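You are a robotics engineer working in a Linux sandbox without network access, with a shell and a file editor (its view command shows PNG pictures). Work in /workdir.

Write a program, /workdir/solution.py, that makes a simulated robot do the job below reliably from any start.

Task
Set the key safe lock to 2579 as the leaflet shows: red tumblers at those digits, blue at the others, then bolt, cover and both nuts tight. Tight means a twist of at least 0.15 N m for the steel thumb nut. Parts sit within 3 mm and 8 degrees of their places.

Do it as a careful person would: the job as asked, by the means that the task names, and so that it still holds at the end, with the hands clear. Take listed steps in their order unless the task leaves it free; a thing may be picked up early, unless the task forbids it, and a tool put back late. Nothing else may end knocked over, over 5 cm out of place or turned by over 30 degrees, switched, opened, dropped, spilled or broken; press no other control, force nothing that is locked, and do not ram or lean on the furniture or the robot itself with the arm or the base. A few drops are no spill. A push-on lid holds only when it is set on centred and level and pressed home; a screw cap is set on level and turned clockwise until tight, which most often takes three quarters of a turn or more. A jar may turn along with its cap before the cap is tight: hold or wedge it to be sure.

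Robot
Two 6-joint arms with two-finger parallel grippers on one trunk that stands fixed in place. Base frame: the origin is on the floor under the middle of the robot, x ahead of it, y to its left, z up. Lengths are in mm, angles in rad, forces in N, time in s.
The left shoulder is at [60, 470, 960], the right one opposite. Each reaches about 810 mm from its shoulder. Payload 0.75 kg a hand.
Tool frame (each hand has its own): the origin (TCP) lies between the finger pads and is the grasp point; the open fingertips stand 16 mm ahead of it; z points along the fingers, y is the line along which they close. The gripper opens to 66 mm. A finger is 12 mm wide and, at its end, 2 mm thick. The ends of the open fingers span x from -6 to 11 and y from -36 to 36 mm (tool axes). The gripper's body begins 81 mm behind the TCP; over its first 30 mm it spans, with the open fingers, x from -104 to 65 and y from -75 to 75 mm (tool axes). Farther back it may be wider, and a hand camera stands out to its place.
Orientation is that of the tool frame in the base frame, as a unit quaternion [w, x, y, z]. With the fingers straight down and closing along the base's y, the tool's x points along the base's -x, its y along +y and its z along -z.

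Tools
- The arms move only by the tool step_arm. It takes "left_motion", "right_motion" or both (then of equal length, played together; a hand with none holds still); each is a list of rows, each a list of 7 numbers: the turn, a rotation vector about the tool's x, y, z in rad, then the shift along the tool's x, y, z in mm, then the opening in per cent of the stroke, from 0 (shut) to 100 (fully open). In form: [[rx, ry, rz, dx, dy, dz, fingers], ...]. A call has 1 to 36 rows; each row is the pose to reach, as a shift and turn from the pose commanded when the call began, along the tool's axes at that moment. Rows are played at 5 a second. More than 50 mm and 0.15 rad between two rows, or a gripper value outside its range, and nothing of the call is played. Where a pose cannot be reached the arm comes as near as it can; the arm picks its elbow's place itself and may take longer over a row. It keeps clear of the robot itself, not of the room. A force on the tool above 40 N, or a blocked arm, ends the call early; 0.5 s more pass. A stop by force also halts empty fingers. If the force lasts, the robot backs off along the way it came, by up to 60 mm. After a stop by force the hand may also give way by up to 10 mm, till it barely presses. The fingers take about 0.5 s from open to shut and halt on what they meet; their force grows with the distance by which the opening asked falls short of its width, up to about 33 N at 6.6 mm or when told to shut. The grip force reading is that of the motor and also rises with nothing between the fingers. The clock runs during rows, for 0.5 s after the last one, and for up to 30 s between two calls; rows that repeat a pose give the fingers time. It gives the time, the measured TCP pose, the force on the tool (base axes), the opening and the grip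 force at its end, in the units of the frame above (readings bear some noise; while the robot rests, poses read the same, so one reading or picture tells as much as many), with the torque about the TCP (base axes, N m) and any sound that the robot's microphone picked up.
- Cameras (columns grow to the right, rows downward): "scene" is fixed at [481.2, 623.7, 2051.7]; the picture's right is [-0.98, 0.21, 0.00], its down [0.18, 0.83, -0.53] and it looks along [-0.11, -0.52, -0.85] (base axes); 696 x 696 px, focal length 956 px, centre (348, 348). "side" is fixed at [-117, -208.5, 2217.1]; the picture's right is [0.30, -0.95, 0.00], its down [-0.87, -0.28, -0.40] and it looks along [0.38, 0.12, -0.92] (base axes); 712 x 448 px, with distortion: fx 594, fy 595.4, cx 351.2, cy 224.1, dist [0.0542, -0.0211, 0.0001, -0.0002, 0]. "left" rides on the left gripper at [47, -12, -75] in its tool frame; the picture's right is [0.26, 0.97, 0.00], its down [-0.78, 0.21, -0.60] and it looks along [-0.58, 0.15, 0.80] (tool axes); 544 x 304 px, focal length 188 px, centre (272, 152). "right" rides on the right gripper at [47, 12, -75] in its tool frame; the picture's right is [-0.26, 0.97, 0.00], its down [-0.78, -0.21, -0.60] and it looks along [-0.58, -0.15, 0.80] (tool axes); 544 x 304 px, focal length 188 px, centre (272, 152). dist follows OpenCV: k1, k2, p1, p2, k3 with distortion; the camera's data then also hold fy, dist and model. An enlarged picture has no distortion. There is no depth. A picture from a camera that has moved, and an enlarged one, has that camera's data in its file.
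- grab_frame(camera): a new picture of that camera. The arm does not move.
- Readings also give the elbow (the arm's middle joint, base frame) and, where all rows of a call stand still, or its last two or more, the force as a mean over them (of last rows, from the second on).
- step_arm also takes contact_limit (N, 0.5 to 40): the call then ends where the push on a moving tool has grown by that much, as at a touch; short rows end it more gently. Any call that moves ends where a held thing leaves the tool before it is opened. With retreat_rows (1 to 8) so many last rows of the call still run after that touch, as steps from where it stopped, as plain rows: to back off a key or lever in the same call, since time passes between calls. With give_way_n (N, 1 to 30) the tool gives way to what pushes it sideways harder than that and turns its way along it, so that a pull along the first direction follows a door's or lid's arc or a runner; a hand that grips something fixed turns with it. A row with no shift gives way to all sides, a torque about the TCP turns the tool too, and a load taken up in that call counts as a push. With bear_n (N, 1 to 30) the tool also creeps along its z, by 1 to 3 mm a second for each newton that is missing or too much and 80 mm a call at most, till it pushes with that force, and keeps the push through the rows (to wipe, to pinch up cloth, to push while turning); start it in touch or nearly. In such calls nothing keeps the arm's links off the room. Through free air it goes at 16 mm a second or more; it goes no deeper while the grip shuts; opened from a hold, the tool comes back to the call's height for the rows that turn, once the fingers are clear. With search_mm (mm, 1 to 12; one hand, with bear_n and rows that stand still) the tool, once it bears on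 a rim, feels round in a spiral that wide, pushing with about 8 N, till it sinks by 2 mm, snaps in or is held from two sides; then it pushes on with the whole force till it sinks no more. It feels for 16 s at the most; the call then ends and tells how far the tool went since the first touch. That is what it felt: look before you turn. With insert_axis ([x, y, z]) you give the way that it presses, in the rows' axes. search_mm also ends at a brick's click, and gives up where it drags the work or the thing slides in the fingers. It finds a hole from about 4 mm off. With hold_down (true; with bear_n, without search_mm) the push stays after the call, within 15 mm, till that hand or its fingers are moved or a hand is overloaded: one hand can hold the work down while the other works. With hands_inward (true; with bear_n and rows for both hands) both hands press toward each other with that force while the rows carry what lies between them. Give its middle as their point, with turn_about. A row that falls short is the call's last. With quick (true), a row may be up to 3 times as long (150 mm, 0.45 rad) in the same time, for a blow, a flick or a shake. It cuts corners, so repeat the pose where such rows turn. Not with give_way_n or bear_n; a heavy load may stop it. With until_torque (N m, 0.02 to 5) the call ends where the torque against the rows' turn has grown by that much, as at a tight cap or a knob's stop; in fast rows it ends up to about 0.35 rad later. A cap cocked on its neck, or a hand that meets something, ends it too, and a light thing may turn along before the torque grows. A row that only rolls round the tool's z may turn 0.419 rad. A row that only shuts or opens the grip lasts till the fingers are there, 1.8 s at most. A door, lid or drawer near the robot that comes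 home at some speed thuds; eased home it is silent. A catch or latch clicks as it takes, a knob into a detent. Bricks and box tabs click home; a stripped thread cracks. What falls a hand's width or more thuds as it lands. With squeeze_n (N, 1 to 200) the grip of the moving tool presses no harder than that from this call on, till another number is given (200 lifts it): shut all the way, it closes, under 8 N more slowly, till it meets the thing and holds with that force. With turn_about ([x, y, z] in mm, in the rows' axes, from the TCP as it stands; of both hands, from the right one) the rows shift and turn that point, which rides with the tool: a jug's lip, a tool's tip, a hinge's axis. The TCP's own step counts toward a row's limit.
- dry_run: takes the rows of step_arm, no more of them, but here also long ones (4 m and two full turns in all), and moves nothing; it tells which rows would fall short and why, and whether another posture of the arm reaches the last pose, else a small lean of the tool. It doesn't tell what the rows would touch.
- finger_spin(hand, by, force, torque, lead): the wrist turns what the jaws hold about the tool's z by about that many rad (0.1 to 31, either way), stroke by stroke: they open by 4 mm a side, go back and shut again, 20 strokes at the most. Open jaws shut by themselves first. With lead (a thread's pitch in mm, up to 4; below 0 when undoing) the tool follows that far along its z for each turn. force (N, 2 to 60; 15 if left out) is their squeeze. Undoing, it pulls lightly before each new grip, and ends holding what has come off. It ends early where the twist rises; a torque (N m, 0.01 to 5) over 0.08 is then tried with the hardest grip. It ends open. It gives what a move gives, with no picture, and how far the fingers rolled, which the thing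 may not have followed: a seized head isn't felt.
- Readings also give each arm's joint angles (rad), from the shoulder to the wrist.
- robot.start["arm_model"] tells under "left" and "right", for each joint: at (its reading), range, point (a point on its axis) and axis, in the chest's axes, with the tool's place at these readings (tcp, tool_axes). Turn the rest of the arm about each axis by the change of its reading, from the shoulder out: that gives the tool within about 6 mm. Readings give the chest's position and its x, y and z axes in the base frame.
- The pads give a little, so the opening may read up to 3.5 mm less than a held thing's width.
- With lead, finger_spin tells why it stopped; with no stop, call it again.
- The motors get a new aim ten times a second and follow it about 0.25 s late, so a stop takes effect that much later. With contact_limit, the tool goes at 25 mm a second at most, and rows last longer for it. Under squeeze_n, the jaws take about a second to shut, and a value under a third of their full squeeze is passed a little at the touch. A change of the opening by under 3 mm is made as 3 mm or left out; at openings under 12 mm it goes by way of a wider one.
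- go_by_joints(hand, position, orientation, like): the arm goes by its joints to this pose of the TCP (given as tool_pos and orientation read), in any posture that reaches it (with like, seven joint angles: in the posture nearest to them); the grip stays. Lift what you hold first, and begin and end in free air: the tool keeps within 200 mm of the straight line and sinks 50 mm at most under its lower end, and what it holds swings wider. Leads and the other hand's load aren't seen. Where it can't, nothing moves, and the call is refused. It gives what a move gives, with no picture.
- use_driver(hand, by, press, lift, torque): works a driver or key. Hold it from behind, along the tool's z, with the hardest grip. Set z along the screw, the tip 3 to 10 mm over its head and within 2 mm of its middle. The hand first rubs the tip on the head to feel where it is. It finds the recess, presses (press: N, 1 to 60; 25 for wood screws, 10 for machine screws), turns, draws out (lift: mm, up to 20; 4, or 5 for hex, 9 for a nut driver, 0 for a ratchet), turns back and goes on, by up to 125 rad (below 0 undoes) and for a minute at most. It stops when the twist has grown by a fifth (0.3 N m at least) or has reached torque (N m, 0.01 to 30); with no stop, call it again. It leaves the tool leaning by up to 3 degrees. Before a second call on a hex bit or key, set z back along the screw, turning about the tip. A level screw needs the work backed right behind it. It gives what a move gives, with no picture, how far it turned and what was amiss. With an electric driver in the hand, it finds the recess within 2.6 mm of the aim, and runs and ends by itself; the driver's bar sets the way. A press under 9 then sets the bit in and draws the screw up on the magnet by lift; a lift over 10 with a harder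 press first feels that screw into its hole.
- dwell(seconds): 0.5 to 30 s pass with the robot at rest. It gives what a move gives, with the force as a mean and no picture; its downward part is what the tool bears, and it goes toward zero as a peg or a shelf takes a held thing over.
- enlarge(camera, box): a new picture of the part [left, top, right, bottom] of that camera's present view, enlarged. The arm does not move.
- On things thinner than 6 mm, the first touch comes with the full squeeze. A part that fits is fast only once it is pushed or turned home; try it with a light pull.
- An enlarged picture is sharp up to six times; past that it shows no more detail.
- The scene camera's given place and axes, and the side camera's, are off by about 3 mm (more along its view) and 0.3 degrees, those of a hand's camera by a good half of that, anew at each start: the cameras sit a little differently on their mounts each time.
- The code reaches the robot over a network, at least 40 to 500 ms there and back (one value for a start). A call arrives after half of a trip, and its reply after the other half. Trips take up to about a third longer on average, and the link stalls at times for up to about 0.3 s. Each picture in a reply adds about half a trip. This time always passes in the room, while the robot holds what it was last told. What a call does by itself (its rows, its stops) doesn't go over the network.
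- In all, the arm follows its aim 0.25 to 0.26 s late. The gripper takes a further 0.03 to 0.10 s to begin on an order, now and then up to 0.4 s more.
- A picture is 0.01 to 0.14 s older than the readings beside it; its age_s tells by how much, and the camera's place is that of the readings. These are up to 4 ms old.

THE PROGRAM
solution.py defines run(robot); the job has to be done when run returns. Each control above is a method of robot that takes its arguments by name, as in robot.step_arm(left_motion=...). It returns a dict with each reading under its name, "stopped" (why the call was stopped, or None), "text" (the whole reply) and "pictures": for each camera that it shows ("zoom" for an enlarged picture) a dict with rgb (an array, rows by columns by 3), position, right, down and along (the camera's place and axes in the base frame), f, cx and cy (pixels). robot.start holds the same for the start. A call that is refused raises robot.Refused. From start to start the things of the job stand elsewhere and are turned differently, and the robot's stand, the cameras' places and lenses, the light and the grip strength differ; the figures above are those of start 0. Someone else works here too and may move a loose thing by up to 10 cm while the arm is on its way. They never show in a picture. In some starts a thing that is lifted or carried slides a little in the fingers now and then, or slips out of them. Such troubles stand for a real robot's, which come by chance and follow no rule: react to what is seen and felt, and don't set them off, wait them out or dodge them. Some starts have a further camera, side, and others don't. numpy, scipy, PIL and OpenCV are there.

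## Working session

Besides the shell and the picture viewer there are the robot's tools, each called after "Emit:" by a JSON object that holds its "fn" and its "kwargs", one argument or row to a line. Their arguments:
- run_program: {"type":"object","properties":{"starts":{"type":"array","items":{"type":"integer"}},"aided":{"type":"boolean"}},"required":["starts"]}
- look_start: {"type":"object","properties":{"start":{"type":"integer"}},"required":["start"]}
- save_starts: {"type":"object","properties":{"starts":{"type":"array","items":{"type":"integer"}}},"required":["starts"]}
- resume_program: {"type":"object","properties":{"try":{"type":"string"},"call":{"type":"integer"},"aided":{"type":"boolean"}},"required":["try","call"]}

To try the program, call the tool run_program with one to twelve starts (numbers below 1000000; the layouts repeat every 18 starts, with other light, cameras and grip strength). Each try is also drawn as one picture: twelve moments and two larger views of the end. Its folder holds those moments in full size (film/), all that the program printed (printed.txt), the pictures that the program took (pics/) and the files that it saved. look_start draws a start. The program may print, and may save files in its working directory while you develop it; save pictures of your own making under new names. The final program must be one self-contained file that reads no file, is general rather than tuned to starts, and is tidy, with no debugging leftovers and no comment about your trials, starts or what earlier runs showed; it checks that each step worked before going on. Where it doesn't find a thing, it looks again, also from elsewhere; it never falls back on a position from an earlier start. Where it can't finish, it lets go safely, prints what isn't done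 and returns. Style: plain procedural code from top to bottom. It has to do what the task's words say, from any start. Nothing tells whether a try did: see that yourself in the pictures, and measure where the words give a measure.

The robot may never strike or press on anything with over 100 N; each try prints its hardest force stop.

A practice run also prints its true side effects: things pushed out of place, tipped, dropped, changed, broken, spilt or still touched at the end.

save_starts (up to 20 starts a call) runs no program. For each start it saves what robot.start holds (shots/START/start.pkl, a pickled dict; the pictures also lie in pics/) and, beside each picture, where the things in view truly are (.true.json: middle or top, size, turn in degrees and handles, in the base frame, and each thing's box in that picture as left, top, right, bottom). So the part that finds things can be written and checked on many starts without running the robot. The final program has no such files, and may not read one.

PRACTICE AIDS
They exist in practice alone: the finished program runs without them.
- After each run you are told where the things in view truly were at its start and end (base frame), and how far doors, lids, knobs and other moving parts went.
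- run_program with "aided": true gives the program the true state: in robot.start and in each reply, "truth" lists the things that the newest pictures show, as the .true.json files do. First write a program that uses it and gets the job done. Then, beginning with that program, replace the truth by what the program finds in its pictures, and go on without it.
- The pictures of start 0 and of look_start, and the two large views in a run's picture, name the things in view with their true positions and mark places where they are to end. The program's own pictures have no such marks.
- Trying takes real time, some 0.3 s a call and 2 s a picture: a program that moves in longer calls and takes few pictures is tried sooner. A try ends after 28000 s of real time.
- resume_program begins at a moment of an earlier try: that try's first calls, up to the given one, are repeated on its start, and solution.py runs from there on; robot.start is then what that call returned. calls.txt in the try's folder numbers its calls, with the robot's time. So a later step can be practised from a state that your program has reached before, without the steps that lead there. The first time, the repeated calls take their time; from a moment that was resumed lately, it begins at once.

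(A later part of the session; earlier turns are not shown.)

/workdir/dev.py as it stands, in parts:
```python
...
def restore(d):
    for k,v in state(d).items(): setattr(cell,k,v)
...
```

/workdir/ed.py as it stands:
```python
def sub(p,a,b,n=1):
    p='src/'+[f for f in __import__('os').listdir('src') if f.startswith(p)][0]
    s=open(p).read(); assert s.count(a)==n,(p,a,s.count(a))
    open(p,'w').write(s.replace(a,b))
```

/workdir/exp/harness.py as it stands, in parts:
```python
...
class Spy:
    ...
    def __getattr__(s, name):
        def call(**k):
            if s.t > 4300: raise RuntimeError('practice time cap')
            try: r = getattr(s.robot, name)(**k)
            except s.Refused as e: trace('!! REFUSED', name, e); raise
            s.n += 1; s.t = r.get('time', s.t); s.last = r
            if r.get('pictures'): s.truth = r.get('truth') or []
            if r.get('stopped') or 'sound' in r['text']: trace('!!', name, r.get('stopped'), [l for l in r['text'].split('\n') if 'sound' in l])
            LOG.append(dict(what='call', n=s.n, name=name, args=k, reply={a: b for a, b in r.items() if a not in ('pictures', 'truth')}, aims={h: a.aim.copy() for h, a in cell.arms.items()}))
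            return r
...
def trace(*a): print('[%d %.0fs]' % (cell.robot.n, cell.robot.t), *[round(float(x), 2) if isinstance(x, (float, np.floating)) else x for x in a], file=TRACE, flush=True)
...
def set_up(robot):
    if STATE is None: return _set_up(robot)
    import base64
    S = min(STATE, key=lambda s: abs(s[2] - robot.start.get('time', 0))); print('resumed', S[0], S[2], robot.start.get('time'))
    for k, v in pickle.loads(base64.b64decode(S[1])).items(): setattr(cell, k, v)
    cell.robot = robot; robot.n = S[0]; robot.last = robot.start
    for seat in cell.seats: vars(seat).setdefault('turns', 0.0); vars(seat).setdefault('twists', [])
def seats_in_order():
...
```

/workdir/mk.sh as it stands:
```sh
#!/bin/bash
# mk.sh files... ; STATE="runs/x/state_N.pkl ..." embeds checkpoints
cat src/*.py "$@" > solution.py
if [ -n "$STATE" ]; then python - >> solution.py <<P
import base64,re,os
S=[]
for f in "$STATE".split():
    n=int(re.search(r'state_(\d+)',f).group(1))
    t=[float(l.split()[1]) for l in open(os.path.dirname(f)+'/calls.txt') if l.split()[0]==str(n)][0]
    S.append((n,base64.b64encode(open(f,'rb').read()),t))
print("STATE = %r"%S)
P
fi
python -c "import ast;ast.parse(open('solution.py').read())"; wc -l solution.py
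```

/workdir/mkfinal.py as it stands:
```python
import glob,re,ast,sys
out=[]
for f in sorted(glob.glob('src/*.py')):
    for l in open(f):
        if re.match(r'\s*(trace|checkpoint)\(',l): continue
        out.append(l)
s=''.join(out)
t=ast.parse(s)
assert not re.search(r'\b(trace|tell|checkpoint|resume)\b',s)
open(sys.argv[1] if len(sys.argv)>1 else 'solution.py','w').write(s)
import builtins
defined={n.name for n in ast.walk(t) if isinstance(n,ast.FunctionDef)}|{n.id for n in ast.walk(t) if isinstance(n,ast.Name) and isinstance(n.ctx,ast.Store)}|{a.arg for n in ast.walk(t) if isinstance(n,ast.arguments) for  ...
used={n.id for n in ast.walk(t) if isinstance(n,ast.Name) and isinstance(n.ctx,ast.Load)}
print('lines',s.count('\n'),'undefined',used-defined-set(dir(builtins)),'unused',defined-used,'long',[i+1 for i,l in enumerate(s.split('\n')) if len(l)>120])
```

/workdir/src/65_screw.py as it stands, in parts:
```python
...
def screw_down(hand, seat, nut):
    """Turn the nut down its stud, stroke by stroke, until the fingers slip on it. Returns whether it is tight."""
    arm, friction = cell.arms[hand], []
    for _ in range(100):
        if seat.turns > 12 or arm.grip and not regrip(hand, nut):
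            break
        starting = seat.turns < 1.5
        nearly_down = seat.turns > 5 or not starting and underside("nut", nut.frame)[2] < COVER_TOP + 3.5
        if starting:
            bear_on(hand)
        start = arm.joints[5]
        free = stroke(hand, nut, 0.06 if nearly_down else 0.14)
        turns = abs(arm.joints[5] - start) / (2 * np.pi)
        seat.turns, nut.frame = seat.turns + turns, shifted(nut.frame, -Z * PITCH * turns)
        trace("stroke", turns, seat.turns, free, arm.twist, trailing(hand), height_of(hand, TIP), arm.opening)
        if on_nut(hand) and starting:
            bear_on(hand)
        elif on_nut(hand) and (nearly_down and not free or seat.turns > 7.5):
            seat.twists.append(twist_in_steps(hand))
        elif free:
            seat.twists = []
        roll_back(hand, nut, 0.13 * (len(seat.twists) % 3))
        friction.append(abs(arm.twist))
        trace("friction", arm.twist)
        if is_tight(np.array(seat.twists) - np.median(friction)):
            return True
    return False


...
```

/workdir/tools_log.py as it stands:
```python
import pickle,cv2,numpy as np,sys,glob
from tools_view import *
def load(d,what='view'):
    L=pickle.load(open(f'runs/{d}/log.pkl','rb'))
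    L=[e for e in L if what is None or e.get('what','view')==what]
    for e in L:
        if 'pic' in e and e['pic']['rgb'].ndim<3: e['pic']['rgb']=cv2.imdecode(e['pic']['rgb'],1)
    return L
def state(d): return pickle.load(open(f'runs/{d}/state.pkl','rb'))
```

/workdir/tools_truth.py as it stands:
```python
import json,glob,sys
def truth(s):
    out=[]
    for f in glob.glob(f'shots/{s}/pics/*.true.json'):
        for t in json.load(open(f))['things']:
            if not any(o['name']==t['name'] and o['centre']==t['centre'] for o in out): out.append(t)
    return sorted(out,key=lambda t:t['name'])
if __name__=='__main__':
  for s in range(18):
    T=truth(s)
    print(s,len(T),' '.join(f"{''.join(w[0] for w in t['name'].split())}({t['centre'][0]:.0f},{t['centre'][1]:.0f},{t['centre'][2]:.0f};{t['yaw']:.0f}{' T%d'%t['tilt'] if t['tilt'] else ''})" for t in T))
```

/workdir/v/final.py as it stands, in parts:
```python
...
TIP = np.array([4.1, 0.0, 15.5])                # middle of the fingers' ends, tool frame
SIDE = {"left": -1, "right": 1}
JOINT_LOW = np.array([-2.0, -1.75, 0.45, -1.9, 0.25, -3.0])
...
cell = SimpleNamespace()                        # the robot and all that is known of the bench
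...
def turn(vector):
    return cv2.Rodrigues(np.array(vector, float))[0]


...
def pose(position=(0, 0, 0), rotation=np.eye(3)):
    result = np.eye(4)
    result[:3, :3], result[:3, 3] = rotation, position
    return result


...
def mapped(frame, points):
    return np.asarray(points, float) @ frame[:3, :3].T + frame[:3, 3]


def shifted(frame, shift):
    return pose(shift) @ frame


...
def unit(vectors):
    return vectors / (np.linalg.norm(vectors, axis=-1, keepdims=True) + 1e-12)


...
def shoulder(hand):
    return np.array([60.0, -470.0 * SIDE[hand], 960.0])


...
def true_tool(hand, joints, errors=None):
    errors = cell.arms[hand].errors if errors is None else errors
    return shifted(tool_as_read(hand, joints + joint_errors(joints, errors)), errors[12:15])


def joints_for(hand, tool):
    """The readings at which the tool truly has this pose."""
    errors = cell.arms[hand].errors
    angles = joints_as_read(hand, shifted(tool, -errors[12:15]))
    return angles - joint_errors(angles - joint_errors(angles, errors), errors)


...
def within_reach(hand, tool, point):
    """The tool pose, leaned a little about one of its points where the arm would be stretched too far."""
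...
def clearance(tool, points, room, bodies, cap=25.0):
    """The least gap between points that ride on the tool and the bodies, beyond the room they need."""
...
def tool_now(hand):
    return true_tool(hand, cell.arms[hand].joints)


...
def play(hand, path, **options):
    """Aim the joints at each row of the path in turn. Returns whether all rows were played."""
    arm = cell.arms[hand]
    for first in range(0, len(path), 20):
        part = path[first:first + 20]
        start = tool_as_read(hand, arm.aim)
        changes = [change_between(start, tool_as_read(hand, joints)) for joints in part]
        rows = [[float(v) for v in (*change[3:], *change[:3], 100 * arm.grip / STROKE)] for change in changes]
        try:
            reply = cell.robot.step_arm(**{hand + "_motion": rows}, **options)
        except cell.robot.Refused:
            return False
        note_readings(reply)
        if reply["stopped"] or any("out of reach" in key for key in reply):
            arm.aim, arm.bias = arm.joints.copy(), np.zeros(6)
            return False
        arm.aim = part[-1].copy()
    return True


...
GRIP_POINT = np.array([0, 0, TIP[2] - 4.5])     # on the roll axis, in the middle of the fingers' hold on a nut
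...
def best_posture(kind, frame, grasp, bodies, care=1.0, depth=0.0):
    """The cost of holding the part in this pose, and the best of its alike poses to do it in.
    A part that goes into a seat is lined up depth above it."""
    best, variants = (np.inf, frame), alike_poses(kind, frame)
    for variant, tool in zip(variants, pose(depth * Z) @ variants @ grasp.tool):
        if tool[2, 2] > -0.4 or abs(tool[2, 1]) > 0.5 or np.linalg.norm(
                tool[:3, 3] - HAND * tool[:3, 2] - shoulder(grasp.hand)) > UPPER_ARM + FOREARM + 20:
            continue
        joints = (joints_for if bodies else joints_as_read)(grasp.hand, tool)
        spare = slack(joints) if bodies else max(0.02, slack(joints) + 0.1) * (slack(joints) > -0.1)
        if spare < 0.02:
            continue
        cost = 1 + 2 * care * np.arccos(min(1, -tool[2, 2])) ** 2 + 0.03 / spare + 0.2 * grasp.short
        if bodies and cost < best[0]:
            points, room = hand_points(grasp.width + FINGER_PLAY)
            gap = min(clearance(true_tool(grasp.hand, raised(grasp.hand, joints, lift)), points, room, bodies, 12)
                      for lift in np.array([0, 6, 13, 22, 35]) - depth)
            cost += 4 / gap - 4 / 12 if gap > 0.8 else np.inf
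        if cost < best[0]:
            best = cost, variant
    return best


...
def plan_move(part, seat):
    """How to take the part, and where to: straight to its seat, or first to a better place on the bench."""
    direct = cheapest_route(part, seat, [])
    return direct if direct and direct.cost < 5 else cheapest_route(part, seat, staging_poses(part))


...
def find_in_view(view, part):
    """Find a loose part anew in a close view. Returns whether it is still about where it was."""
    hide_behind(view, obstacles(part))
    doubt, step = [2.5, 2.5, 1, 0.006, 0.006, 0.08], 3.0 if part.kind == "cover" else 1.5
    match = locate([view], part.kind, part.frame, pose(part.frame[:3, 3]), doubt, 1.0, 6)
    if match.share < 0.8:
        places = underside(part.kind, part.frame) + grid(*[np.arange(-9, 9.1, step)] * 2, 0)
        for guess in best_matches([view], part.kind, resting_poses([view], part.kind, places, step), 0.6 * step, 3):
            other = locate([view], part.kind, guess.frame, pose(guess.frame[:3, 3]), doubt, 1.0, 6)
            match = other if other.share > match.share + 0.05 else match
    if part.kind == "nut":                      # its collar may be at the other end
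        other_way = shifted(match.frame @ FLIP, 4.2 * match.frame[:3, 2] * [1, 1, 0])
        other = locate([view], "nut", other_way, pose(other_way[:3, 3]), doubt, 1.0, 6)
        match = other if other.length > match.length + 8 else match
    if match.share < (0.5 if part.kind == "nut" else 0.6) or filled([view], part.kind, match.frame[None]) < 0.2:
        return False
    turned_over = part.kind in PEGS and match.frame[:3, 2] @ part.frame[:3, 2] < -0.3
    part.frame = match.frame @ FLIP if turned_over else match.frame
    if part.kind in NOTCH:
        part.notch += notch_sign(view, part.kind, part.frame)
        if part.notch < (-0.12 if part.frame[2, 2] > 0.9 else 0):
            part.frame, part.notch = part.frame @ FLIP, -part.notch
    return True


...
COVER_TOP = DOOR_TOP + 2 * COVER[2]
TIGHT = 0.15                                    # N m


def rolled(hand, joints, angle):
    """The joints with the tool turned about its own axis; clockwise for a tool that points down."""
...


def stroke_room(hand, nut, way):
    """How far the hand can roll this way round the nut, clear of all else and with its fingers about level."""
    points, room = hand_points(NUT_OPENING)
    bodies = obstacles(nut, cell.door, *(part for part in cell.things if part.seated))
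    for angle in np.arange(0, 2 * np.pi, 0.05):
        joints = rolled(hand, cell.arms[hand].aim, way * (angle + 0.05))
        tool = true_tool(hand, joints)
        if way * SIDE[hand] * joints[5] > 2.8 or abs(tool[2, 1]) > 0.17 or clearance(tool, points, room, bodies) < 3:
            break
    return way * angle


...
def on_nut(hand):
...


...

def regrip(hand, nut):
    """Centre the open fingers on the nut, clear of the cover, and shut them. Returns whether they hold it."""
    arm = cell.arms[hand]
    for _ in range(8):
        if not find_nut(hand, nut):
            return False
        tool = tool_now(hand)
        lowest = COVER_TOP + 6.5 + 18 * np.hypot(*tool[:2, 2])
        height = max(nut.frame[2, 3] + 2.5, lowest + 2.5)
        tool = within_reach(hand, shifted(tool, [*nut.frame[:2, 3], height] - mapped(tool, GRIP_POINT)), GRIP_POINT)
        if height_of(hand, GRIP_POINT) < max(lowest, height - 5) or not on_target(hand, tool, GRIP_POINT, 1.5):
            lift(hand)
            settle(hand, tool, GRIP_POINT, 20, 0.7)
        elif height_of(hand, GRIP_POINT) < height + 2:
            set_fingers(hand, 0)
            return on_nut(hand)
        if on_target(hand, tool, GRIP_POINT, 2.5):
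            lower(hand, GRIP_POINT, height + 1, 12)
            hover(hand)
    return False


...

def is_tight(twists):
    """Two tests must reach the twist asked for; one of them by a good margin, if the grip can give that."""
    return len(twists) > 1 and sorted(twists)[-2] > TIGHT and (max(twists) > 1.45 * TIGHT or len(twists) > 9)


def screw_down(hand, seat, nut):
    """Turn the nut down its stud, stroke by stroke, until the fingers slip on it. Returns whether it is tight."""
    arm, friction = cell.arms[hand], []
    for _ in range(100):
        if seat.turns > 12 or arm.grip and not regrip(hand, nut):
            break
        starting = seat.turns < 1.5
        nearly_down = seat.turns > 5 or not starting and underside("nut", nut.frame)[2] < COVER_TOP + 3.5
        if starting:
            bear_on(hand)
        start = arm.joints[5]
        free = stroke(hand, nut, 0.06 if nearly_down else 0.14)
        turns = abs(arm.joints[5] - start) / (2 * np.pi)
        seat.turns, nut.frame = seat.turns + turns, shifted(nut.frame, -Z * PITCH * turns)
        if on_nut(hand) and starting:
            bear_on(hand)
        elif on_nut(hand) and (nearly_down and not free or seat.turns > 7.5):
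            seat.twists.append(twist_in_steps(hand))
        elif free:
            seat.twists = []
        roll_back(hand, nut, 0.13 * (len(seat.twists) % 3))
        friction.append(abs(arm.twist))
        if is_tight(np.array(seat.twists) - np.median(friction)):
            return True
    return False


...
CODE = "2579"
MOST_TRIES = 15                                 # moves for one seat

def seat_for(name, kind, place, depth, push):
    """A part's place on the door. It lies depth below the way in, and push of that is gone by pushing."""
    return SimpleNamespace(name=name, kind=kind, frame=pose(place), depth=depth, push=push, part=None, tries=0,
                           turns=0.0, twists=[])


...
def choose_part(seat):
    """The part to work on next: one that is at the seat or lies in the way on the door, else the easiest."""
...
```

```bash
cd /workdir && python - <<'E'
from ed import sub
sub('65','''    for angle in np.arange(0, 2 * np.pi, 0.05):
        joints = rolled(hand, cell.arms[hand].aim, way * (angle + 0.05))
        tool = true_tool(hand, joints)
        if way * SIDE[hand] * joints[5] > 2.8 or abs(tool[2, 1]) > 0.17 or clearance(tool, points, room, bodies) < 3:
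            break
    return way * angle
''','''    slope = abs(true_tool(hand, cell.arms[hand].aim)[2, 1])
    for angle in np.arange(0, 2 * np.pi, 0.05):
        joints = rolled(hand, cell.arms[hand].aim, way * (angle + 0.05))
        tool = true_tool(hand, joints)
        slope_before, slope = slope, abs(tool[2, 1])
        if (way * SIDE[hand] * joints[5] > 2.8 or slope > max(MOST_SLOPE, slope_before)
                or clearance(tool, points, room, bodies) < 3):
            break
    return way * angle
''')
sub('65','''TIGHT = 0.15                                    # N m
''','''TIGHT = 0.15                                    # N m
MOST_SLOPE = 0.17                               # of the line between the fingers, while they turn a nut
''')
sub('65','''def regrip(hand, nut):''','''def pose_on_nut(hand, nut):
    """The pose in which to hold the nut, rolled as the hand is now. The hand leans as far as it takes to keep
    the elbow well bent; a straighter arm is put up with where the hand can then still roll all round."""
    now = tool_now(hand)[:3, :3]
    upright = turn(unit(np.cross(Z, now[:, 2])) * np.arccos(min(1, -now[2, 2]))) @ now
    for lean in np.arange(0, 0.45, 0.01):
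        rotation = turn(lean * unit(np.cross(nut.frame[:3, 3] - shoulder(hand), Z))) @ upright
        place = np.r_[nut.frame[:2, 3], max(nut.frame[2, 3], lowest_grip(lean)) + 2.5]
        tool = pose(place - rotation @ GRIP_POINT, rotation)
        if joints_for(hand, tool)[2] > JOINT_LOW[2] + (0 if 0.1 < lean < MOST_SLOPE - 0.015 else 0.2):
            break
    return tool


def lowest_grip(lean):
    """The least height of the grip at which the fingers clear the cover."""
    return COVER_TOP + 6.5 + 18 * lean


def regrip(hand, nut):''')
sub('65','''        tool = tool_now(hand)
        lowest = COVER_TOP + 6.5 + 18 * np.hypot(*tool[:2, 2])
        height = max(nut.frame[2, 3] + 2.5, lowest + 2.5)
        tool = within_reach(hand, shifted(tool, [*nut.frame[:2, 3], height] - mapped(tool, GRIP_POINT)), GRIP_POINT)
''','''        tool = pose_on_nut(hand, nut)
        height, lowest = mapped(tool, GRIP_POINT)[2], lowest_grip(np.hypot(*tool[:2, 2]))
''')
sub('65','''def is_tight(twists):
    """Two tests must reach the twist asked for; one of them by a good margin, if the grip can give that."""
    return len(twists) > 1 and sorted(twists)[-2] > TIGHT and (max(twists) > 1.45 * TIGHT or len(twists) > 9)
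''','''def is_tight(seat):
    """Two tests must pass the twist asked for, and the better one by more than the nut took to run freely.
    That margin shrinks from test to test, since a weak grip slips early."""
    tests = sorted(seat.twists)
    margin = np.median(seat.friction or 0.08) + 0.06 - 0.005 * len(tests)
    return len(tests) > 1 and tests[-2] > TIGHT + 0.02 and tests[-1] > TIGHT + margin
''')
sub('65','''    arm, friction = cell.arms[hand], []
''','''    arm = cell.arms[hand]
''')
sub('65','''        if on_nut(hand) and starting:
''','''        if turns > 0.05 and not nearly_down:
            seat.friction.append(abs(arm.twist))
        if on_nut(hand) and starting:
''')
sub('65','''        friction.append(abs(arm.twist))
        trace("friction", arm.twist)
        if is_tight(np.array(seat.twists) - np.median(friction)):
''','''        trace("friction", arm.twist)
        if is_tight(seat):
''')
sub('70','turns=0.0, twists=[])','turns=0.0, friction=[], twists=[])')
sub('70','MOST_TRIES = 15 ','MOST_TRIES = 20 ')
sub('60','''        match = other if other.length > match.length + 8 else match
''','''        lying = abs(match.frame[2, 2]) < 0.5 and abs(part.frame[2, 2]) < 0.5       # then one view can't tell
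        match = other if (other.frame[:3, 2] @ part.frame[:3, 2] > 0 if lying
                          else other.length > match.length + 8) else match
''')
s=open('exp/harness.py').read().replace("vars(seat).setdefault('twists', [])","vars(seat).setdefault('twists', []); vars(seat).setdefault('friction', [])").replace('s.t > 4300','s.t > 5000')
open('exp/harness.py','w').write(s)
E
python mkfinal.py v/final.py; sed -n '/^def find_in_view/,/^def read_notch/p' src/60_handle.py
```

```text
def find_in_view(view, part):
    """Find a loose part anew in a close view. Returns whether it is still about where it was."""
    hide_behind(view, obstacles(part))
    doubt, step = [2.5, 2.5, 1, 0.006, 0.006, 0.08], 3.0 if part.kind == "cover" else 1.5
    match = locate([view], part.kind, part.frame, pose(part.frame[:3, 3]), doubt, 1.0, 6)
    if match.share < 0.8:
        places = underside(part.kind, part.frame) + grid(*[np.arange(-9, 9.1, step)] * 2, 0)
        for guess in best_matches([view], part.kind, resting_poses([view], part.kind, places, step), 0.6 * step, 3):
            other = locate([view], part.kind, guess.frame, pose(guess.frame[:3, 3]), doubt, 1.0, 6)
            match = other if other.share > match.share + 0.05 else match
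    if part.kind == "nut":                      # its collar may be at the other end
        other_way = shifted(match.frame @ FLIP, 4.2 * match.frame[:3, 2] * [1, 1, 0])
        other = locate([view], "nut", other_way, pose(other_way[:3, 3]), doubt, 1.0, 6)
        lying = abs(match.frame[2, 2]) < 0.5 and abs(part.frame[2, 2]) < 0.5       # then one view can't tell
        match = other if (other.frame[:3, 2] @ part.frame[:3, 2] > 0 if lying
                          else other.length > match.length + 8) else match
    trace("look", part.kind, match.share, match.length, filled([view], part.kind, match.frame[None]), match.frame[:3, 3] - part.frame[:3, 3], match.frame[2, :3])
    if match.share < (0.5 if part.kind == "nut" else 0.6) or filled([view], part.kind, match.frame[None]) < 0.2:
        return False
    turned_over = part.kind in PEGS and match.frame[:3, 2] @ part.frame[:3, 2] < -0.3
    part.frame = match.frame @ FLIP if turned_over else match.frame
    if part.kind in NOTCH:
        part.notch += notch_sign(view, part.kind, part.frame)
        trace("notch", part.notch)
        if part.notch < (-0.12 if part.frame[2, 2] > 0.9 else 0):
            part.frame, part.notch = part.frame @ FLIP, -part.notch
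    return True


def read_notch(part):Traceback (most recent call last):
  File "/workdir/mkfinal.py", line 9, in <module>
    assert not re.search(r'\b(trace|tell|checkpoint|resume)\b',s)
           ^^^^^^^^^^^^^^^^^^^^^^^^^^^^^^^^^^^^^^^^^^^^^^^^^^^^^^
AssertionError
```

```bash
cd /workdir && python - <<'E'
from ed import sub
sub('60',"       # then one view can't tell","       # one view leaves that open")
E
python mkfinal.py v/final.py; STATE="runs/024_start49/state_1054.pkl runs/024_start95/state_983.pkl runs/024_start53/state_726.pkl runs/024_start48/state_920.pkl" ./mk.sh exp/harness.py
```

```text
lines 1803 undefined set() unused {'run', '_'} long []
1889 solution.py
```

Emit:
{"fn": "resume_program", "kwargs": {
  "try": "024_start49",
  "call": 1054
}}

```text
start 49: the program ran to its end; ended at 4605 s after 2264 calls; force stops 0; side effects: none; picture: runs/025_start49/film.png
truly, at the start (base frame, mm): blue tumbler middle [487.0, 96.0, 925.0], turned -90.0 degrees; red tumbler middle [487.0, 198.0, 925.0], turned -90.0 degrees; blue tumbler middle [381.0, 61.0, 919.0], turned -132.0 degrees; blue tumbler middle [364.0, 219.0, 919.0], turned -150.0 degrees; red tumbler middle [388.0, 24.0, 919.0], turned 175.0 degrees; blue tumbler middle [516.0, 23.0, 919.0], turned -80.0 degrees; red tumbler middle [546.0, 83.0, 919.0], turned 39.0 degrees; blue tumbler middle [467.0, 24.0, 919.0], turned -82.0 degrees; red tumbler middle [389.0, 111.0, 919.0], turned 180.0 degrees; blue tumbler middle [518.0, 165.0, 919.0], turned -93.0 degrees; brass latch bolt middle [397.0, -442.0, 919.0], turned 2.0 degrees; black lock cover middle [478.0, -301.0, 920.0], turned 82.0 degrees; steel thumb nut middle [386.0, -194.0, 912.0], turned -8.0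 degrees; steel thumb nut middle [401.0, -364.0, 912.0], turned -43.0 degrees; key safe door middle [473.0, -96.0, 934.0], turned -90.0 degrees; tumbler block middle [463.0, 130.0, 912.0], turned -90.0 degrees
truly, at the end (base frame, mm): blue tumbler middle [484.0, -73.0, 933.0], turned -86.0 degrees; red tumbler middle [452.0, -97.0, 933.0], turned -86.0 degrees; blue tumbler middle [485.0, -95.0, 933.0], turned -86.0 degrees; blue tumbler middle [451.0, -75.0, 933.0], turned 94.0 degrees; red tumbler middle [483.0, -51.0, 933.0], turned 94.0 degrees; blue tumbler middle [454.0, -119.0, 933.0], turned -87.0 degrees; red tumbler middle [487.0, -116.0, 933.0], turned 94.0 degrees; blue tumbler middle [481.0, -29.0, 933.0], turned -86.0 degrees; red tumbler middle [449.0, -53.0, 933.0], turned 94.0 degrees; blue tumbler middle [448.0, -31.0, 933.0], turned -86.0 degrees; brass latch bolt middle [473.0, -163.0, 933.0], turned 94.0 degrees; black lock cover middle [468.0, -74.0, 948.0], turned 94.0 degrees; steel thumb nut middle [463.0, -10.0, 959.0], turned -44.0 degrees; steel thumb nut middle [472.0, -138.0, 959.0], turned 106.0 degrees; rubber grommet middle [400.0, -483.0, 910.0], turned -90.0 degrees; rubber grommet middle [400.0, -528.0, 910.0], turned -90.0 degrees
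truly, parts that move: guide book drawer slides from 0 (shut) to 275 (open) mm: 0 at the start, 0 to 0 on the way, 0 at the end
resumed 1054 1964.6 1964.6
The lock is set to 2579 and both nuts are tight.
calls 3318 time 4604.5
```

```bash
cd /workdir; cat > sumn.sh <<'E'
#!/bin/bash
grep -E "stroke|twists|CHECK|plan|!!|home" runs/$1/trace.txt | sed -n '/left nut\|right nut/,$p' | cut -c1-110 | awk '{ if ($3=="stroke") printf "%s %s %s %s %s %s| ", $1,$4,$5,substr($6,1,1),$7,$10; else printf "\n%s\n", $0 }' | grep -v '^$' | cut -c1-1700
E
chmod +x sumn.sh; ./sumn.sh 025_start49; python t60.py 025_start49
```

```text
[1054 0s] CHECKPOINT left nut
[1054 0s] plan nut right 22 11.49 True [ -59.64 -183.36  -20.76] [ 0.43 75.   25.5 ]
[1093 0.01 0.01 T 0.13 20.9| [1126 0.09 0.09 T 0.05 21.2| [1157 0.04 0.13 T 0.03 21.2| [1173 0.04 0.17 T 0.01 22.3| [1186 0.05 0.21 T 0.03 21.2| [1202 0.04 0.25 T 0.02 21.2| [1216 0.04 0.29 T 0.02 22.0| [1232 0.04 0.33 T 0.01 21.6| [1261 0.05 0.37 T 0.07 20.9| [1277 0.04 0.41 T 0.03 21.2| [1291 0.04 0.45 T -0.02 21.2| [1318 0.04 0.49 T 0.08 22.3| [1332 0.04 0.53 T 0.02 21.2| [1370 0.05 0.57 T 0.04 22.3| [1385 0.04 0.61 T -0.01 21.2| [1407 0.04 0.65 T 0.06 22.3| [1423 0.03 0.68 T 0.02 22.0| [1449 0.04 0.72 T -0.02 22.0| [1474 0.04 0.76 T 0.01 22.3| [1489 0.04 0.79 T 0.08 21.2| [1507 0.04 0.83 T 0.02 21.6| [1534 0.04 0.87 T -0.01 22.3| [1559 0.04 0.91 T 0.01 21.2| [1585 0.03 0.94 T 0.04 21.2| [1609 0.04 0.98 T 0.02 22.3| [1641 0.04 1.02 T 0.02 21.2| [1676 0.05 1.06 T 0.04 22.3| [1693 0.04 1.1 T 0.03 21.6| [1732 0.05 1.15 T 0.03 21.2| [1754 0.04 1.19 T 0.06 22.0| [1800 0.05 1.23 T 0.05 21.2| [1818 0.04 1.27 T 0.02 21.2| [1842 0.04 1.31 T 0.0 21.6| [1857 0.04 1.34 T -0.01 21.6| [1879 0.04 1.38 T 0.08 22.0| [1897 0.04 1.42 T 0.05 21.6| [1912 0.04 1.46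 T 0.01 22.3| [1970 0.05 1.51 T -0.01 22.3| [1980 0.05 1.55 T 0.04 21.6| [1999 0.05 1.6 T 0.03 22.3| [2005 0.05 1.64 T -0.0 21.6| [2011 0.05 1.69 T -0.0 22.3| [2017 0.05 1.74 T 0.0 21.6| [2050 0.05 1.79 T 0.05 21.2| [2056 0.05 1.83 T 0.07 21.2| [2076 0.05 1.88 T 0.0 21.6| [2090 0.06 1.93 T -0.03 21.6| [2096 0.05 1.99 T 0.06 22.3| [2112 0.05 2.03 T 0.06 21.6| [2118 0.04 2.07 T 0.07 22.3| [2124 0.04 2.11 T 0.01 21.6| [2130 0.04 2.15 T 0.01 21.6| [2136 0.04 2.19 T -0.02 22.3| [2142 0.04 2.23 T -0.0 21.2| [2158 0.05 2.28 T 0.02 22.3| [2164 0.05 2.32 T 0.07 21.2| [2170 0.05 2.37 T 0.05 22.3| [2176 0.05 2.42 T 0.04 21.2| [2197 0.05 2.46
[2611 3650s] CHECKPOINT left nut
[2632 0.0 4.34 T -0.02 22.3| [2638 0.04 4.38 T 0.03 21.2| [2648 0.04 4.42 T 0.0 21.6| [2654 0.04 4.45 T 0.03 22.3| [2660 0.05 4.5 T 0.0 21.6| [2680 0.05 4.55 T 0.02 22.3| [2686 0.04 4.59 T 0.04 21.2| [2692 0.04 4.62 T 0.02 21.2| [2701 0.04 4.66 T 0.04 22.3| [2724 0.05 4.71 T 0.01 21.6| [2733 0.05 4.76 T 0.06 22.3| [2739 0.05 4.8 T 0.02 21.2| [2754 0.05 4.85 T 0.12 21.2| [2760 0.05 4.89 T -0.02 21.6| [2766 0.05 4.94 T 0.0 21.2| [2772 0.05 4.99 T 0.01 22.0| [2785 0.05 5.04 T 0.02 21.2| [2791 0.05 5.09 T 0.03 22.0| [2807 0.05 5.13 T 0.08 21.2| [2813 0.05 5.18 T -0.05 22.3| [2819 0.05 5.23 T 0.05 21.2| [2825 0.05 5.27 T 0.04 22.3| [2840 0.05 5.32 T 0.07 21.2| [2863 0.05 5.37 T 0.09 22.0| [2869 0.05 5.41 T 0.06 21.2| [2899 0.05 5.46 T 0.01 22.3| [2905 0.05 5.51 T -0.01 21.6| [2919 0.05 5.56 T 0.08 22.3| [2925 0.05 5.6 T -0.01 21.2| [2948 0.05 5.65 T 0.01 22.3| [2982 0.05 5.7 T 0.04 21.2| [2988 0.05 5.74 T 0.07 21.2| [2994 0.05 5.79 T 0.05 21.2| [3000 0.05 5.84 T 0.06 21.2| [3006 0.05 5.88 T 0.01 21.6| [3020 0.05 5.93 T 0.06 21.2| [3039 0.05 5.97 T -0.0 22.3| [3056 0.05 6.03 F 0.19 20.9| 
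[3063 4178s] twists [0.18 0.19 0.27 0.23 0.24 0.22 0.26]
[3077 0.02 6.05 F 0.15 21.2| 
[3084 4196s] twists [0.08 0.16 0.13 0.21 0.23 0.24 0.26]
[3111 4251s] home left nut 0.94 341.12 [-0.34  0.62  0.81  0.77 -3.82 -0.  ] [0.96]
[3111 4251s] CHECKPOINT right nut
[3111 4251s] plan nut right 22 2.72 True [ -68.92 -276.36  -21.63] [  3.25 -52.9   25.5 ]
[3150 0.47 0.47 T 0.05 20.9| [3174 0.88 1.35 T 0.07 20.9| [3201 0.88 2.23 T 0.04 20.9| [3223 0.88 3.11 T 0.06 21.2| [3231 0.88 4.0 T 0.03 21.6| [3241 0.88 4.88 T 0.08 22.0| [3261 0.88 5.76 T 0.08 20.9| 
[3277 4551s] !! step_arm stopped in row 9 (right hand): the torque grew by the amount asked; the commanded pos
[3277 0.25 6.01 F -0.1 21.2| 
[3284 4558s] twists [0.21 0.29 0.3  0.28 0.29 0.3  0.32]
[3300 4581s] !! step_arm stopped in row 4 (right hand): the torque grew by the amount asked; the commanded pos
[3300 0.03 6.03 F -0.17 20.9| 
[3307 4587s] twists [0.13 0.2  0.2  0.2  0.28 0.27 0.28]
[3315 4594s] home right nut 0.85 97.58 [ 0.15 -0.18  1.13  3.95  6.63  0.01] [0.91]
025_start49 L13 left  right time 4251 lean 0.27 elbow 0.64 strokes 139 max 0.09 regrips 244 settles 179 stops 0 tw 0.01 creep [-11.   8.]
025_start49 L13 right right time 343 lean 0.00 elbow 0.89 strokes 9 max 0.88 regrips 14 settles 20 stops 0 tw 0.06 creep [3. 2.]
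```

```bash
cd /workdir && cat > t63.py <<'E'
from dev import *
import sys
run=sys.argv[1]; a,b=int(sys.argv[2]),int(sys.argv[3]); hand=sys.argv[4]
restore(run)
for e in pickle.load(open('runs/'+run+'/log.pkl','rb')):
    if e['what']=='call' and a<=e['n']<=b and e['name']=='step_arm':
        j=e['aims'][hand]; T=true_tool(hand,j); r=np.array(e['args'][hand+'_motion'])
        print(e['n'],len(r),'roll %.2f'%r[-1,2],'grip %.0f'%r[-1,6],'aim before',j,'slope %.2f'%T[2,1],'z',T[:3,2],'tip %.1f'%mapped(T,TIP)[2])
E
python t63.py 025_start49 1088 1100 right; python t63.py 025_start49 1120 1133 right;  python t63.py 025_start49 2110 2132 right
```

```text
1088 3 roll 0.00 grip 0 aim before [0.79 0.77 0.67 0.13 1.4  2.71] slope 0.00 z [ 0.12  0.29 -0.95] tip 970.1
1089 2 roll 0.00 grip 0 aim before [0.79 0.78 0.67 0.13 1.4  2.71] slope -0.00 z [ 0.12  0.28 -0.95] tip 962.3
1090 1 roll 0.00 grip 0 aim before [0.79 0.79 0.67 0.13 1.4  2.71] slope -0.00 z [ 0.11  0.27 -0.96] tip 957.1
1091 1 roll 0.00 grip 0 aim before [0.79 0.79 0.67 0.13 1.4  2.71] slope -0.01 z [ 0.11  0.27 -0.96] tip 955.3
1092 1 roll -0.00 grip 0 aim before [0.79 0.79 0.67 0.13 1.4  2.71] slope -0.01 z [ 0.11  0.27 -0.96] tip 953.6
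1093 1 roll 0.05 grip 0 aim before [0.79 0.78 0.67 0.13 1.4  2.71] slope -0.00 z [ 0.11  0.27 -0.96] tip 958.6
1094 2 roll 0.00 grip 0 aim before [0.79 0.78 0.67 0.13 1.4  2.76] slope -0.02 z [ 0.11  0.27 -0.96] tip 958.6
1095 2 roll 0.00 grip 0 aim before [0.79 0.79 0.67 0.13 1.4  2.76] slope -0.02 z [ 0.11  0.27 -0.96] tip 955.0
1096 1 roll -0.00 grip 0 aim before [0.79 0.8  0.67 0.13 1.4  2.76] slope -0.02 z [ 0.1   0.26 -0.96] tip 951.3
1097 2 roll 0.00 grip 53 aim before [0.79 0.79 0.67 0.13 1.4  2.76] slope -0.02 z [ 0.11  0.27 -0.96] tip 956.7
1098 1 roll -0.00 grip 53 aim before [0.79 0.79 0.67 0.13 1.4  2.76] slope -0.02 z [ 0.11  0.27 -0.96] tip 956.7
1099 3 roll -0.60 grip 53 aim before [0.79 0.77 0.67 0.13 1.4  2.76] slope -0.01 z [ 0.12  0.28 -0.95] tip 967.0
1120 2 roll 0.00 grip 0 aim before [0.83 0.75 0.67 0.02 1.41 2.21] slope 0.23 z [ 0.2   0.22 -0.96] tip 975.8
1121 2 roll 0.00 grip 0 aim before [0.83 0.76 0.67 0.02 1.41 2.21] slope 0.23 z [ 0.2   0.21 -0.96] tip 972.1
1122 2 roll 0.00 grip 0 aim before [0.83 0.76 0.67 0.02 1.41 2.21] slope 0.22 z [ 0.19  0.21 -0.96] tip 968.5
1123 2 roll 0.00 grip 0 aim before [0.83 0.77 0.67 0.02 1.41 2.21] slope 0.22 z [ 0.19  0.2  -0.96] tip 964.9
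1124 2 roll 0.00 grip 0 aim before [0.83 0.78 0.67 0.02 1.41 2.21] slope 0.21 z [ 0.19  0.2  -0.96] tip 961.3
1125 1 roll -0.00 grip 0 aim before [0.83 0.78 0.67 0.02 1.41 2.21] slope 0.21 z [ 0.18  0.2  -0.96] tip 957.7
1126 5 roll 0.55 grip 0 aim before [0.83 0.77 0.67 0.02 1.41 2.21] slope 0.22 z [ 0.19  0.2  -0.96] tip 964.4
1127 2 roll 0.00 grip 0 aim before [0.83 0.77 0.67 0.02 1.41 2.76] slope 0.09 z [ 0.19  0.2  -0.96] tip 964.7
1128 1 roll -0.00 grip 0 aim before [0.83 0.78 0.67 0.02 1.41 2.76] slope 0.09 z [ 0.19  0.2  -0.96] tip 961.1
1129 2 roll 0.00 grip 53 aim before [0.83 0.77 0.67 0.02 1.41 2.76] slope 0.09 z [ 0.19  0.2  -0.96] tip 965.4
1130 1 roll -0.00 grip 53 aim before [0.83 0.77 0.67 0.02 1.41 2.76] slope 0.09 z [ 0.19  0.2  -0.96] tip 965.4
1131 1 roll -0.25 grip 53 aim before [0.83 0.75 0.67 0.02 1.41 2.76] slope 0.10 z [ 0.2   0.22 -0.95] tip 977.5
1133 8 roll -0.00 grip 53 aim before [0.83 0.75 0.67 0.02 1.41 2.51] slope 0.17 z [ 0.2   0.22 -0.95] tip 977.4
2111 2 roll 0.00 grip 0 aim before [0.84 0.77 0.65 0.01 1.43 2.45] slope 0.17 z [ 0.19  0.2  -0.96] tip 969.6
2112 3 roll 0.30 grip 0 aim before [0.84 0.77 0.65 0.01 1.43 2.45] slope 0.17 z [ 0.19  0.2  -0.96] tip 969.6
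2113 2 roll -0.00 grip 53 aim before [0.84 0.78 0.65 0.01 1.43 2.75] slope 0.10 z [ 0.18  0.19 -0.97] tip 963.2
2114 1 roll -0.00 grip 53 aim before [0.84 0.78 0.65 0.01 1.43 2.75] slope 0.10 z [ 0.18  0.19 -0.97] tip 963.2
2115 1 roll -0.25 grip 53 aim before [0.84 0.77 0.65 0.01 1.43 2.75] slope 0.10 z [ 0.19  0.2  -0.96] tip 971.5
2117 2 roll 0.00 grip 0 aim before [0.84 0.77 0.65 0.01 1.43 2.5 ] slope 0.16 z [ 0.19  0.2  -0.96] tip 971.4
2118 2 roll 0.25 grip 0 aim before [0.84 0.77 0.65 0.01 1.43 2.5 ] slope 0.16 z [ 0.19  0.2  -0.96] tip 971.4
2119 2 roll -0.00 grip 53 aim before [0.84 0.79 0.65 0.01 1.43 2.75] slope 0.10 z [ 0.18  0.19 -0.97] tip 961.0
2120 1 roll -0.00 grip 53 aim before [0.84 0.79 0.65 0.01 1.43 2.75] slope 0.10 z [ 0.18  0.19 -0.97] tip 961.0
2121 1 roll -0.25 grip 53 aim before [0.84 0.77 0.65 0.01 1.43 2.75] slope 0.10 z [ 0.19  0.2  -0.96] tip 969.8
2123 2 roll -0.00 grip 0 aim before [0.84 0.77 0.65 0.01 1.43 2.5 ] slope 0.16 z [ 0.19  0.2  -0.96] tip 969.7
2124 2 roll 0.25 grip 0 aim before [0.84 0.77 0.65 0.01 1.43 2.5 ] slope 0.16 z [ 0.19  0.2  -0.96] tip 969.7
2125 2 roll -0.00 grip 53 aim before [0.84 0.78 0.65 0.01 1.43 2.75] slope 0.10 z [ 0.18  0.19 -0.96] tip 963.9
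2126 1 roll -0.00 grip 53 aim before [0.84 0.78 0.65 0.01 1.43 2.75] slope 0.10 z [ 0.18  0.19 -0.96] tip 963.9
2127 1 roll -0.25 grip 53 aim before [0.84 0.77 0.65 0.01 1.43 2.75] slope 0.10 z [ 0.19  0.2  -0.96] tip 971.6
2129 2 roll -0.00 grip 0 aim before [0.84 0.77 0.65 0.01 1.43 2.5 ] slope 0.16 z [ 0.19  0.2  -0.96] tip 971.5
2130 2 roll 0.25 grip 0 aim before [0.84 0.77 0.65 0.01 1.43 2.5 ] slope 0.16 z [ 0.19  0.2  -0.96] tip 971.5
2131 2 roll 0.00 grip 53 aim before [0.84 0.78 0.65 0.01 1.43 2.75] slope 0.10 z [ 0.18  0.19 -0.97] tip 962.9
2132 1 roll -0.00 grip 53 aim before [0.84 0.78 0.65 0.01 1.43 2.75] slope 0.10 z [ 0.18  0.19 -0.97] tip 962.9
```

```bash
cd /workdir && python - <<'E'
from ed import sub
sub('50','''        cost = 1 + 2 * care * np.arccos(min(1, -tool[2, 2])) ** 2 + 0.03 / spare + 0.2 * grasp.short
''','''        awkward = 2 * np.arccos(min(1, -tool[2, 2])) ** 2 + 0.006 * abs(joints[5]) * (kind == "nut")
        cost = 1 + care * awkward + 0.03 / spare + 0.2 * grasp.short
''')
E
cat > t64.py <<'E'
from dev import *
import sys
for f in sys.argv[1:]:
    for k,v in pickle.load(open('runs/'+f,'rb')).items(): setattr(cell,k,v)
    seat=next(s for s in cell.seats if not s.part); part=choose_part(seat)
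    m=plan_move(part,seat); T=m.end@m.grasp.tool
    print(f,seat.name,m.grasp.hand,m.final,'%.2f'%m.cost,'z',T[:3,2],'joints',joints_for(m.grasp.hand,T),'start',joints_for(m.grasp.hand,m.start@m.grasp.tool))
E
python t64.py 024_start49/state_1054.pkl 024_start95/state_983.pkl 024_start95/state_667.pkl 024_start53/state_726.pkl 024_start67/state_692.pkl 024_start67/state_1577.pkl 023_start59/state_833.pkl 024_start48/state_665.pkl; ls runs/024_start77/*.pkl
```

```text
024_start49/state_1054.pkl left nut right True 11.81 z [ 0.18  0.18 -0.97] joints [0.83 0.79 0.65 0.01 1.43 0.01] start [ 0.35  0.22  1.76  0.3   1.17 -1.77]
024_start95/state_983.pkl right nut right True 6.96 z [ 0.12  0.12 -0.98] joints [0.77 0.77 0.68 0.06 1.52 0.08] start [ 0.43  0.27  1.68  0.23  1.13 -1.1 ]
024_start95/state_667.pkl left nut left True 6.92 z [ 0.12 -0.12 -0.98] joints [ 0.77  0.74  0.74 -0.06  1.55 -0.05] start [ 1.01  0.83  0.73 -0.11  1.47  0.2 ]
024_start53/state_726.pkl left nut right True 3.97 z [ 0.06  0.06 -1.  ] joints [ 0.8   0.8   0.63 -0.06  1.6  -0.01] start [ 0.59  0.03  2.   -0.07  0.99  0.18]
024_start67/state_692.pkl left nut right True 11.77 z [ 0.18  0.18 -0.97] joints [0.83 0.78 0.67 0.01 1.41 0.  ] start [ 0.57  0.26  1.71  0.3   1.13 -1.55]
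024_start67/state_1577.pkl right nut right True 2.78 z [ 0.  0. -1.] joints [ 0.67  0.62  0.94  0.02  1.57 -0.18] start [ 0.3   0.08  1.94  0.02  1.11 -0.19]
023_start59/state_833.pkl right nut right True 7.10 z [ 0.12  0.12 -0.98] joints [0.77 0.79 0.64 0.06 1.55 0.07] start [ 0.43  0.27  1.67  0.24  1.13 -1.13]
024_start48/state_665.pkl left nut right True 2.66 z [ 0.  0. -1.] joints [0.83 0.4  1.31 0.01 1.44 0.01] start [ 0.47 -0.07  2.12  0.01  1.1   0.09]
runs/024_start77/log.pkl
runs/024_start77/state.pkl
runs/024_start77/state_123.pkl
runs/024_start77/state_157.pkl
runs/024_start77/state_207.pkl
runs/024_start77/state_244.pkl
runs/024_start77/state_270.pkl
runs/024_start77/state_315.pkl
runs/024_start77/state_349.pkl
runs/024_start77/state_389.pkl
runs/024_start77/state_428.pkl
runs/024_start77/state_475.pkl
runs/024_start77/state_502.pkl
runs/024_start77/state_541.pkl
runs/024_start77/state_588.pkl
runs/024_start77/state_640.pkl
runs/024_start77/state_668.pkl
runs/024_start77/state_84.pkl
runs/024_start77/state_896.pkl
```

```bash
cd /workdir && python mkfinal.py v/final.py; STATE="runs/024_start49/state_1054.pkl runs/024_start95/state_983.pkl runs/024_start53/state_726.pkl runs/024_start48/state_920.pkl" ./mk.sh exp/harness.py
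```

```text
lines 1804 undefined set() unused {'_', 'run'} long []
1890 solution.py
```

Emit:
{"fn": "resume_program", "kwargs": {
  "try": "024_start49",
  "call": 1054
}}

```text
start 49: the program ran to its end; ended at 3863 s after 986 calls; force stops 0; side effects: none; picture: runs/026_start49/film.png
truly, at the start (base frame, mm): blue tumbler middle [487.0, 96.0, 925.0], turned -90.0 degrees; red tumbler middle [487.0, 198.0, 925.0], turned -90.0 degrees; blue tumbler middle [381.0, 61.0, 919.0], turned -132.0 degrees; blue tumbler middle [364.0, 219.0, 919.0], turned -150.0 degrees; red tumbler middle [388.0, 24.0, 919.0], turned 175.0 degrees; blue tumbler middle [516.0, 23.0, 919.0], turned -80.0 degrees; red tumbler middle [546.0, 83.0, 919.0], turned 39.0 degrees; blue tumbler middle [467.0, 24.0, 919.0], turned -82.0 degrees; red tumbler middle [389.0, 111.0, 919.0], turned 180.0 degrees; blue tumbler middle [518.0, 165.0, 919.0], turned -93.0 degrees; brass latch bolt middle [397.0, -442.0, 919.0], turned 2.0 degrees; black lock cover middle [478.0, -301.0, 920.0], turned 82.0 degrees; steel thumb nut middle [386.0, -194.0, 912.0], turned -8.0 degrees; steel thumb nut middle [401.0, -364.0, 912.0], turned -43.0 degrees; key safe door middle [473.0, -96.0, 934.0], turned -90.0 degrees; tumbler block middle [463.0, 130.0, 912.0], turned -90.0 degrees
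truly, at the end (base frame, mm): brass latch bolt middle [473.0, -175.0, 933.0], turned 90.0 degrees; black lock cover middle [474.0, -85.0, 948.0], turned 90.0 degrees; steel thumb nut middle [536.0, -241.0, 912.0], turned -87.0 degrees; steel thumb nut middle [382.0, -81.0, 912.0], turned 38.0 degrees; rubber grommet middle [400.0, -483.0, 910.0], turned -90.0 degrees; rubber grommet middle [400.0, -528.0, 910.0], turned -90.0 degrees; rubber grommet middle [400.0, -573.0, 910.0], turned -90.0 degrees; red push cap middle [453.0, -483.0, 911.0], turned -90.0 degrees; rubber grommet middle [400.0, -618.0, 910.0], turned -90.0 degrees; red push cap middle [453.0, -528.0, 911.0], turned -90.0 degrees; red push cap middle [453.0, -573.0, 911.0], turned -90.0 degrees; red push cap middle [453.0, -618.0, 911.0], turned -90.0 degrees; green chime cell middle [526.0, -483.0, 917.0], turned -90.0 degrees; green chime cell middle [526.0, -528.0, 917.0], turned -90.0 degrees; cell rest middle [526.0, -550.0, 909.0], turned -90.0 degrees; green chime cell middle [526.0, -573.0, 917.0], turned -90.0 degrees
truly, parts that move: guide book drawer slides from 0 (shut) to 275 (open) mm: 0 at the start, 0 to 0 on the way, 0 at the end; guest soap drawer slides from 0 (shut) to 275 (open) mm: 0 at the start, 0 to 0 on the way, 0 at the end; first aid drawer slides from 0 (shut) to 275 (open) mm: 0 at the start, 0 to 0 on the way, 0 at the end
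resumed 1054 1964.6 1964.6
Not done: left nut, right nut
calls 2040 time 3863.3
```

Emit:
{"fn": "resume_program", "kwargs": {
  "try": "024_start95",
  "call": 983
}}

```text
start 95: the program ran to its end; ended at 2271 s after 325 calls; force stops 0; side effects: none; picture: runs/027_start95/film.png
truly, at the start (base frame, mm): blue tumbler middle [533.0, 123.0, 919.0], turned 53.0 degrees; red tumbler middle [535.0, 279.0, 919.0], turned 75.0 degrees; blue tumbler middle [374.0, 90.0, 919.0], turned -25.0 degrees; blue tumbler middle [380.0, 316.0, 919.0], turned -94.0 degrees; red tumbler middle [378.0, 280.0, 919.0], turned -89.0 degrees; blue tumbler middle [539.0, 200.0, 919.0], turned 154.0 degrees; red tumbler middle [487.0, 162.0, 925.0], turned -90.0 degrees; blue tumbler middle [377.0, 127.0, 919.0], turned 166.0 degrees; red tumbler middle [385.0, 188.0, 919.0], turned 7.0 degrees; blue tumbler middle [533.0, 170.0, 919.0], turned 135.0 degrees; brass latch bolt middle [437.0, -304.0, 919.0], turned 38.0 degrees; black lock cover middle [513.0, -252.0, 920.0], turned 99.0 degrees; steel thumb nut middle [436.0, -249.0, 912.0], turned 146.0 degrees; steel thumb nut middle [448.0, -142.0, 912.0], turned 80.0 degrees; tumbler block middle [463.0, 230.0, 912.0], turned -90.0 degrees; key safe door middle [473.0, 4.0, 934.0], turned -90.0 degrees
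truly, at the end (base frame, mm): blue tumbler middle [491.0, 15.0, 933.0], turned -91.0 degrees; red tumbler middle [457.0, -7.0, 933.0], turned 89.0 degrees; blue tumbler middle [491.0, 58.0, 933.0], turned 89.0 degrees; blue tumbler middle [456.0, -30.0, 933.0], turned -91.0 degrees; red tumbler middle [457.0, 37.0, 933.0], turned -91.0 degrees; blue tumbler middle [457.0, 15.0, 933.0], turned 89.0 degrees; red tumbler middle [491.0, 37.0, 933.0], turned -91.0 degrees; blue tumbler middle [491.0, -8.0, 933.0], turned 89.0 degrees; red tumbler middle [490.0, -29.0, 933.0], turned -91.0 degrees; blue tumbler middle [457.0, 59.0, 933.0], turned 90.0 degrees; brass latch bolt middle [473.0, -75.0, 933.0], turned -91.0 degrees; black lock cover middle [474.0, 14.0, 948.0], turned -91.0 degrees; steel thumb nut middle [473.0, -49.0, 959.0], turned 103.0 degrees; steel thumb nut middle [475.0, 79.0, 959.0], turned -137.0 degrees; rubber grommet middle [400.0, -473.0, 910.0], turned -90.0 degrees; rubber grommet middle [400.0, -518.0, 910.0], turned -90.0 degrees
truly, parts that move: guide book drawer slides from 0 (shut) to 275 (open) mm: 0 at the start, 0 to 0 on the way, 0 at the end
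resumed 983 1741.6 1741.6
The lock is set to 2579 and both nuts are tight.
calls 1308 time 2270.9
```

Emit:
{"fn": "resume_program", "kwargs": {
  "try": "024_start53",
  "call": 726
}}

```text
start 53: the program ran to its end; ended at 3551 s after 1033 calls; force stops 0; side effects: none; picture: runs/028_start53/film.png
truly, at the start (base frame, mm): blue tumbler middle [487.0, 46.0, 925.0], turned -90.0 degrees; red tumbler middle [548.0, 139.0, 919.0], turned -149.0 degrees; blue tumbler middle [389.0, -51.0, 919.0], turned -164.0 degrees; blue tumbler middle [387.0, 150.0, 919.0], turned -154.0 degrees; red tumbler middle [380.0, 36.0, 919.0], turned 62.0 degrees; blue tumbler middle [543.0, 102.0, 919.0], turned -128.0 degrees; red tumbler middle [487.0, 12.0, 925.0], turned -90.0 degrees; blue tumbler middle [370.0, 70.0, 919.0], turned 44.0 degrees; red tumbler middle [412.0, 88.0, 919.0], turned -178.0 degrees; blue tumbler middle [487.0, 80.0, 925.0], turned -90.0 degrees; brass latch bolt middle [456.0, -457.0, 919.0], turned 25.0 degrees; black lock cover middle [508.0, -342.0, 920.0], turned -89.0 degrees; steel thumb nut middle [369.0, -286.0, 912.0], turned 71.0 degrees; steel thumb nut middle [383.0, -358.0, 912.0], turned 11.0 degrees; tumbler block middle [463.0, 80.0, 912.0], turned -90.0 degrees; key safe door middle [473.0, -146.0, 934.0], turned -90.0 degrees
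truly, at the end (base frame, mm): blue tumbler middle [490.0, -135.0, 933.0], turned 90.0 degrees; red tumbler middle [456.0, -157.0, 933.0], turned -90.0 degrees; blue tumbler middle [490.0, -91.0, 933.0], turned -90.0 degrees; blue tumbler middle [456.0, -179.0, 933.0], turned -90.0 degrees; red tumbler middle [490.0, -179.0, 933.0], turned -90.0 degrees; blue tumbler middle [456.0, -135.0, 933.0], turned 90.0 degrees; red tumbler middle [490.0, -113.0, 933.0], turned -90.0 degrees; blue tumbler middle [456.0, -91.0, 933.0], turned 90.0 degrees; red tumbler middle [456.0, -113.0, 933.0], turned -90.0 degrees; blue tumbler middle [490.0, -157.0, 933.0], turned -90.0 degrees; brass latch bolt middle [473.0, -225.0, 933.0], turned 90.0 degrees; black lock cover middle [473.0, -135.0, 948.0], turned 90.0 degrees; steel thumb nut middle [383.0, -143.0, 912.0], turned 83.0 degrees; steel thumb nut middle [388.0, -356.0, 912.0], turned 22.0 degrees; rubber grommet middle [400.0, -533.0, 910.0], turned -90.0 degrees; rubber grommet middle [400.0, -578.0, 910.0], turned -90.0 degrees
truly, parts that move: guide book drawer slides from 0 (shut) to 275 (open) mm: 0 at the start, 0 to 0 on the way, 0 at the end
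resumed 726 1436.0 1436.0
Not done: left nut, right nut
calls 1759 time 3551.2
```

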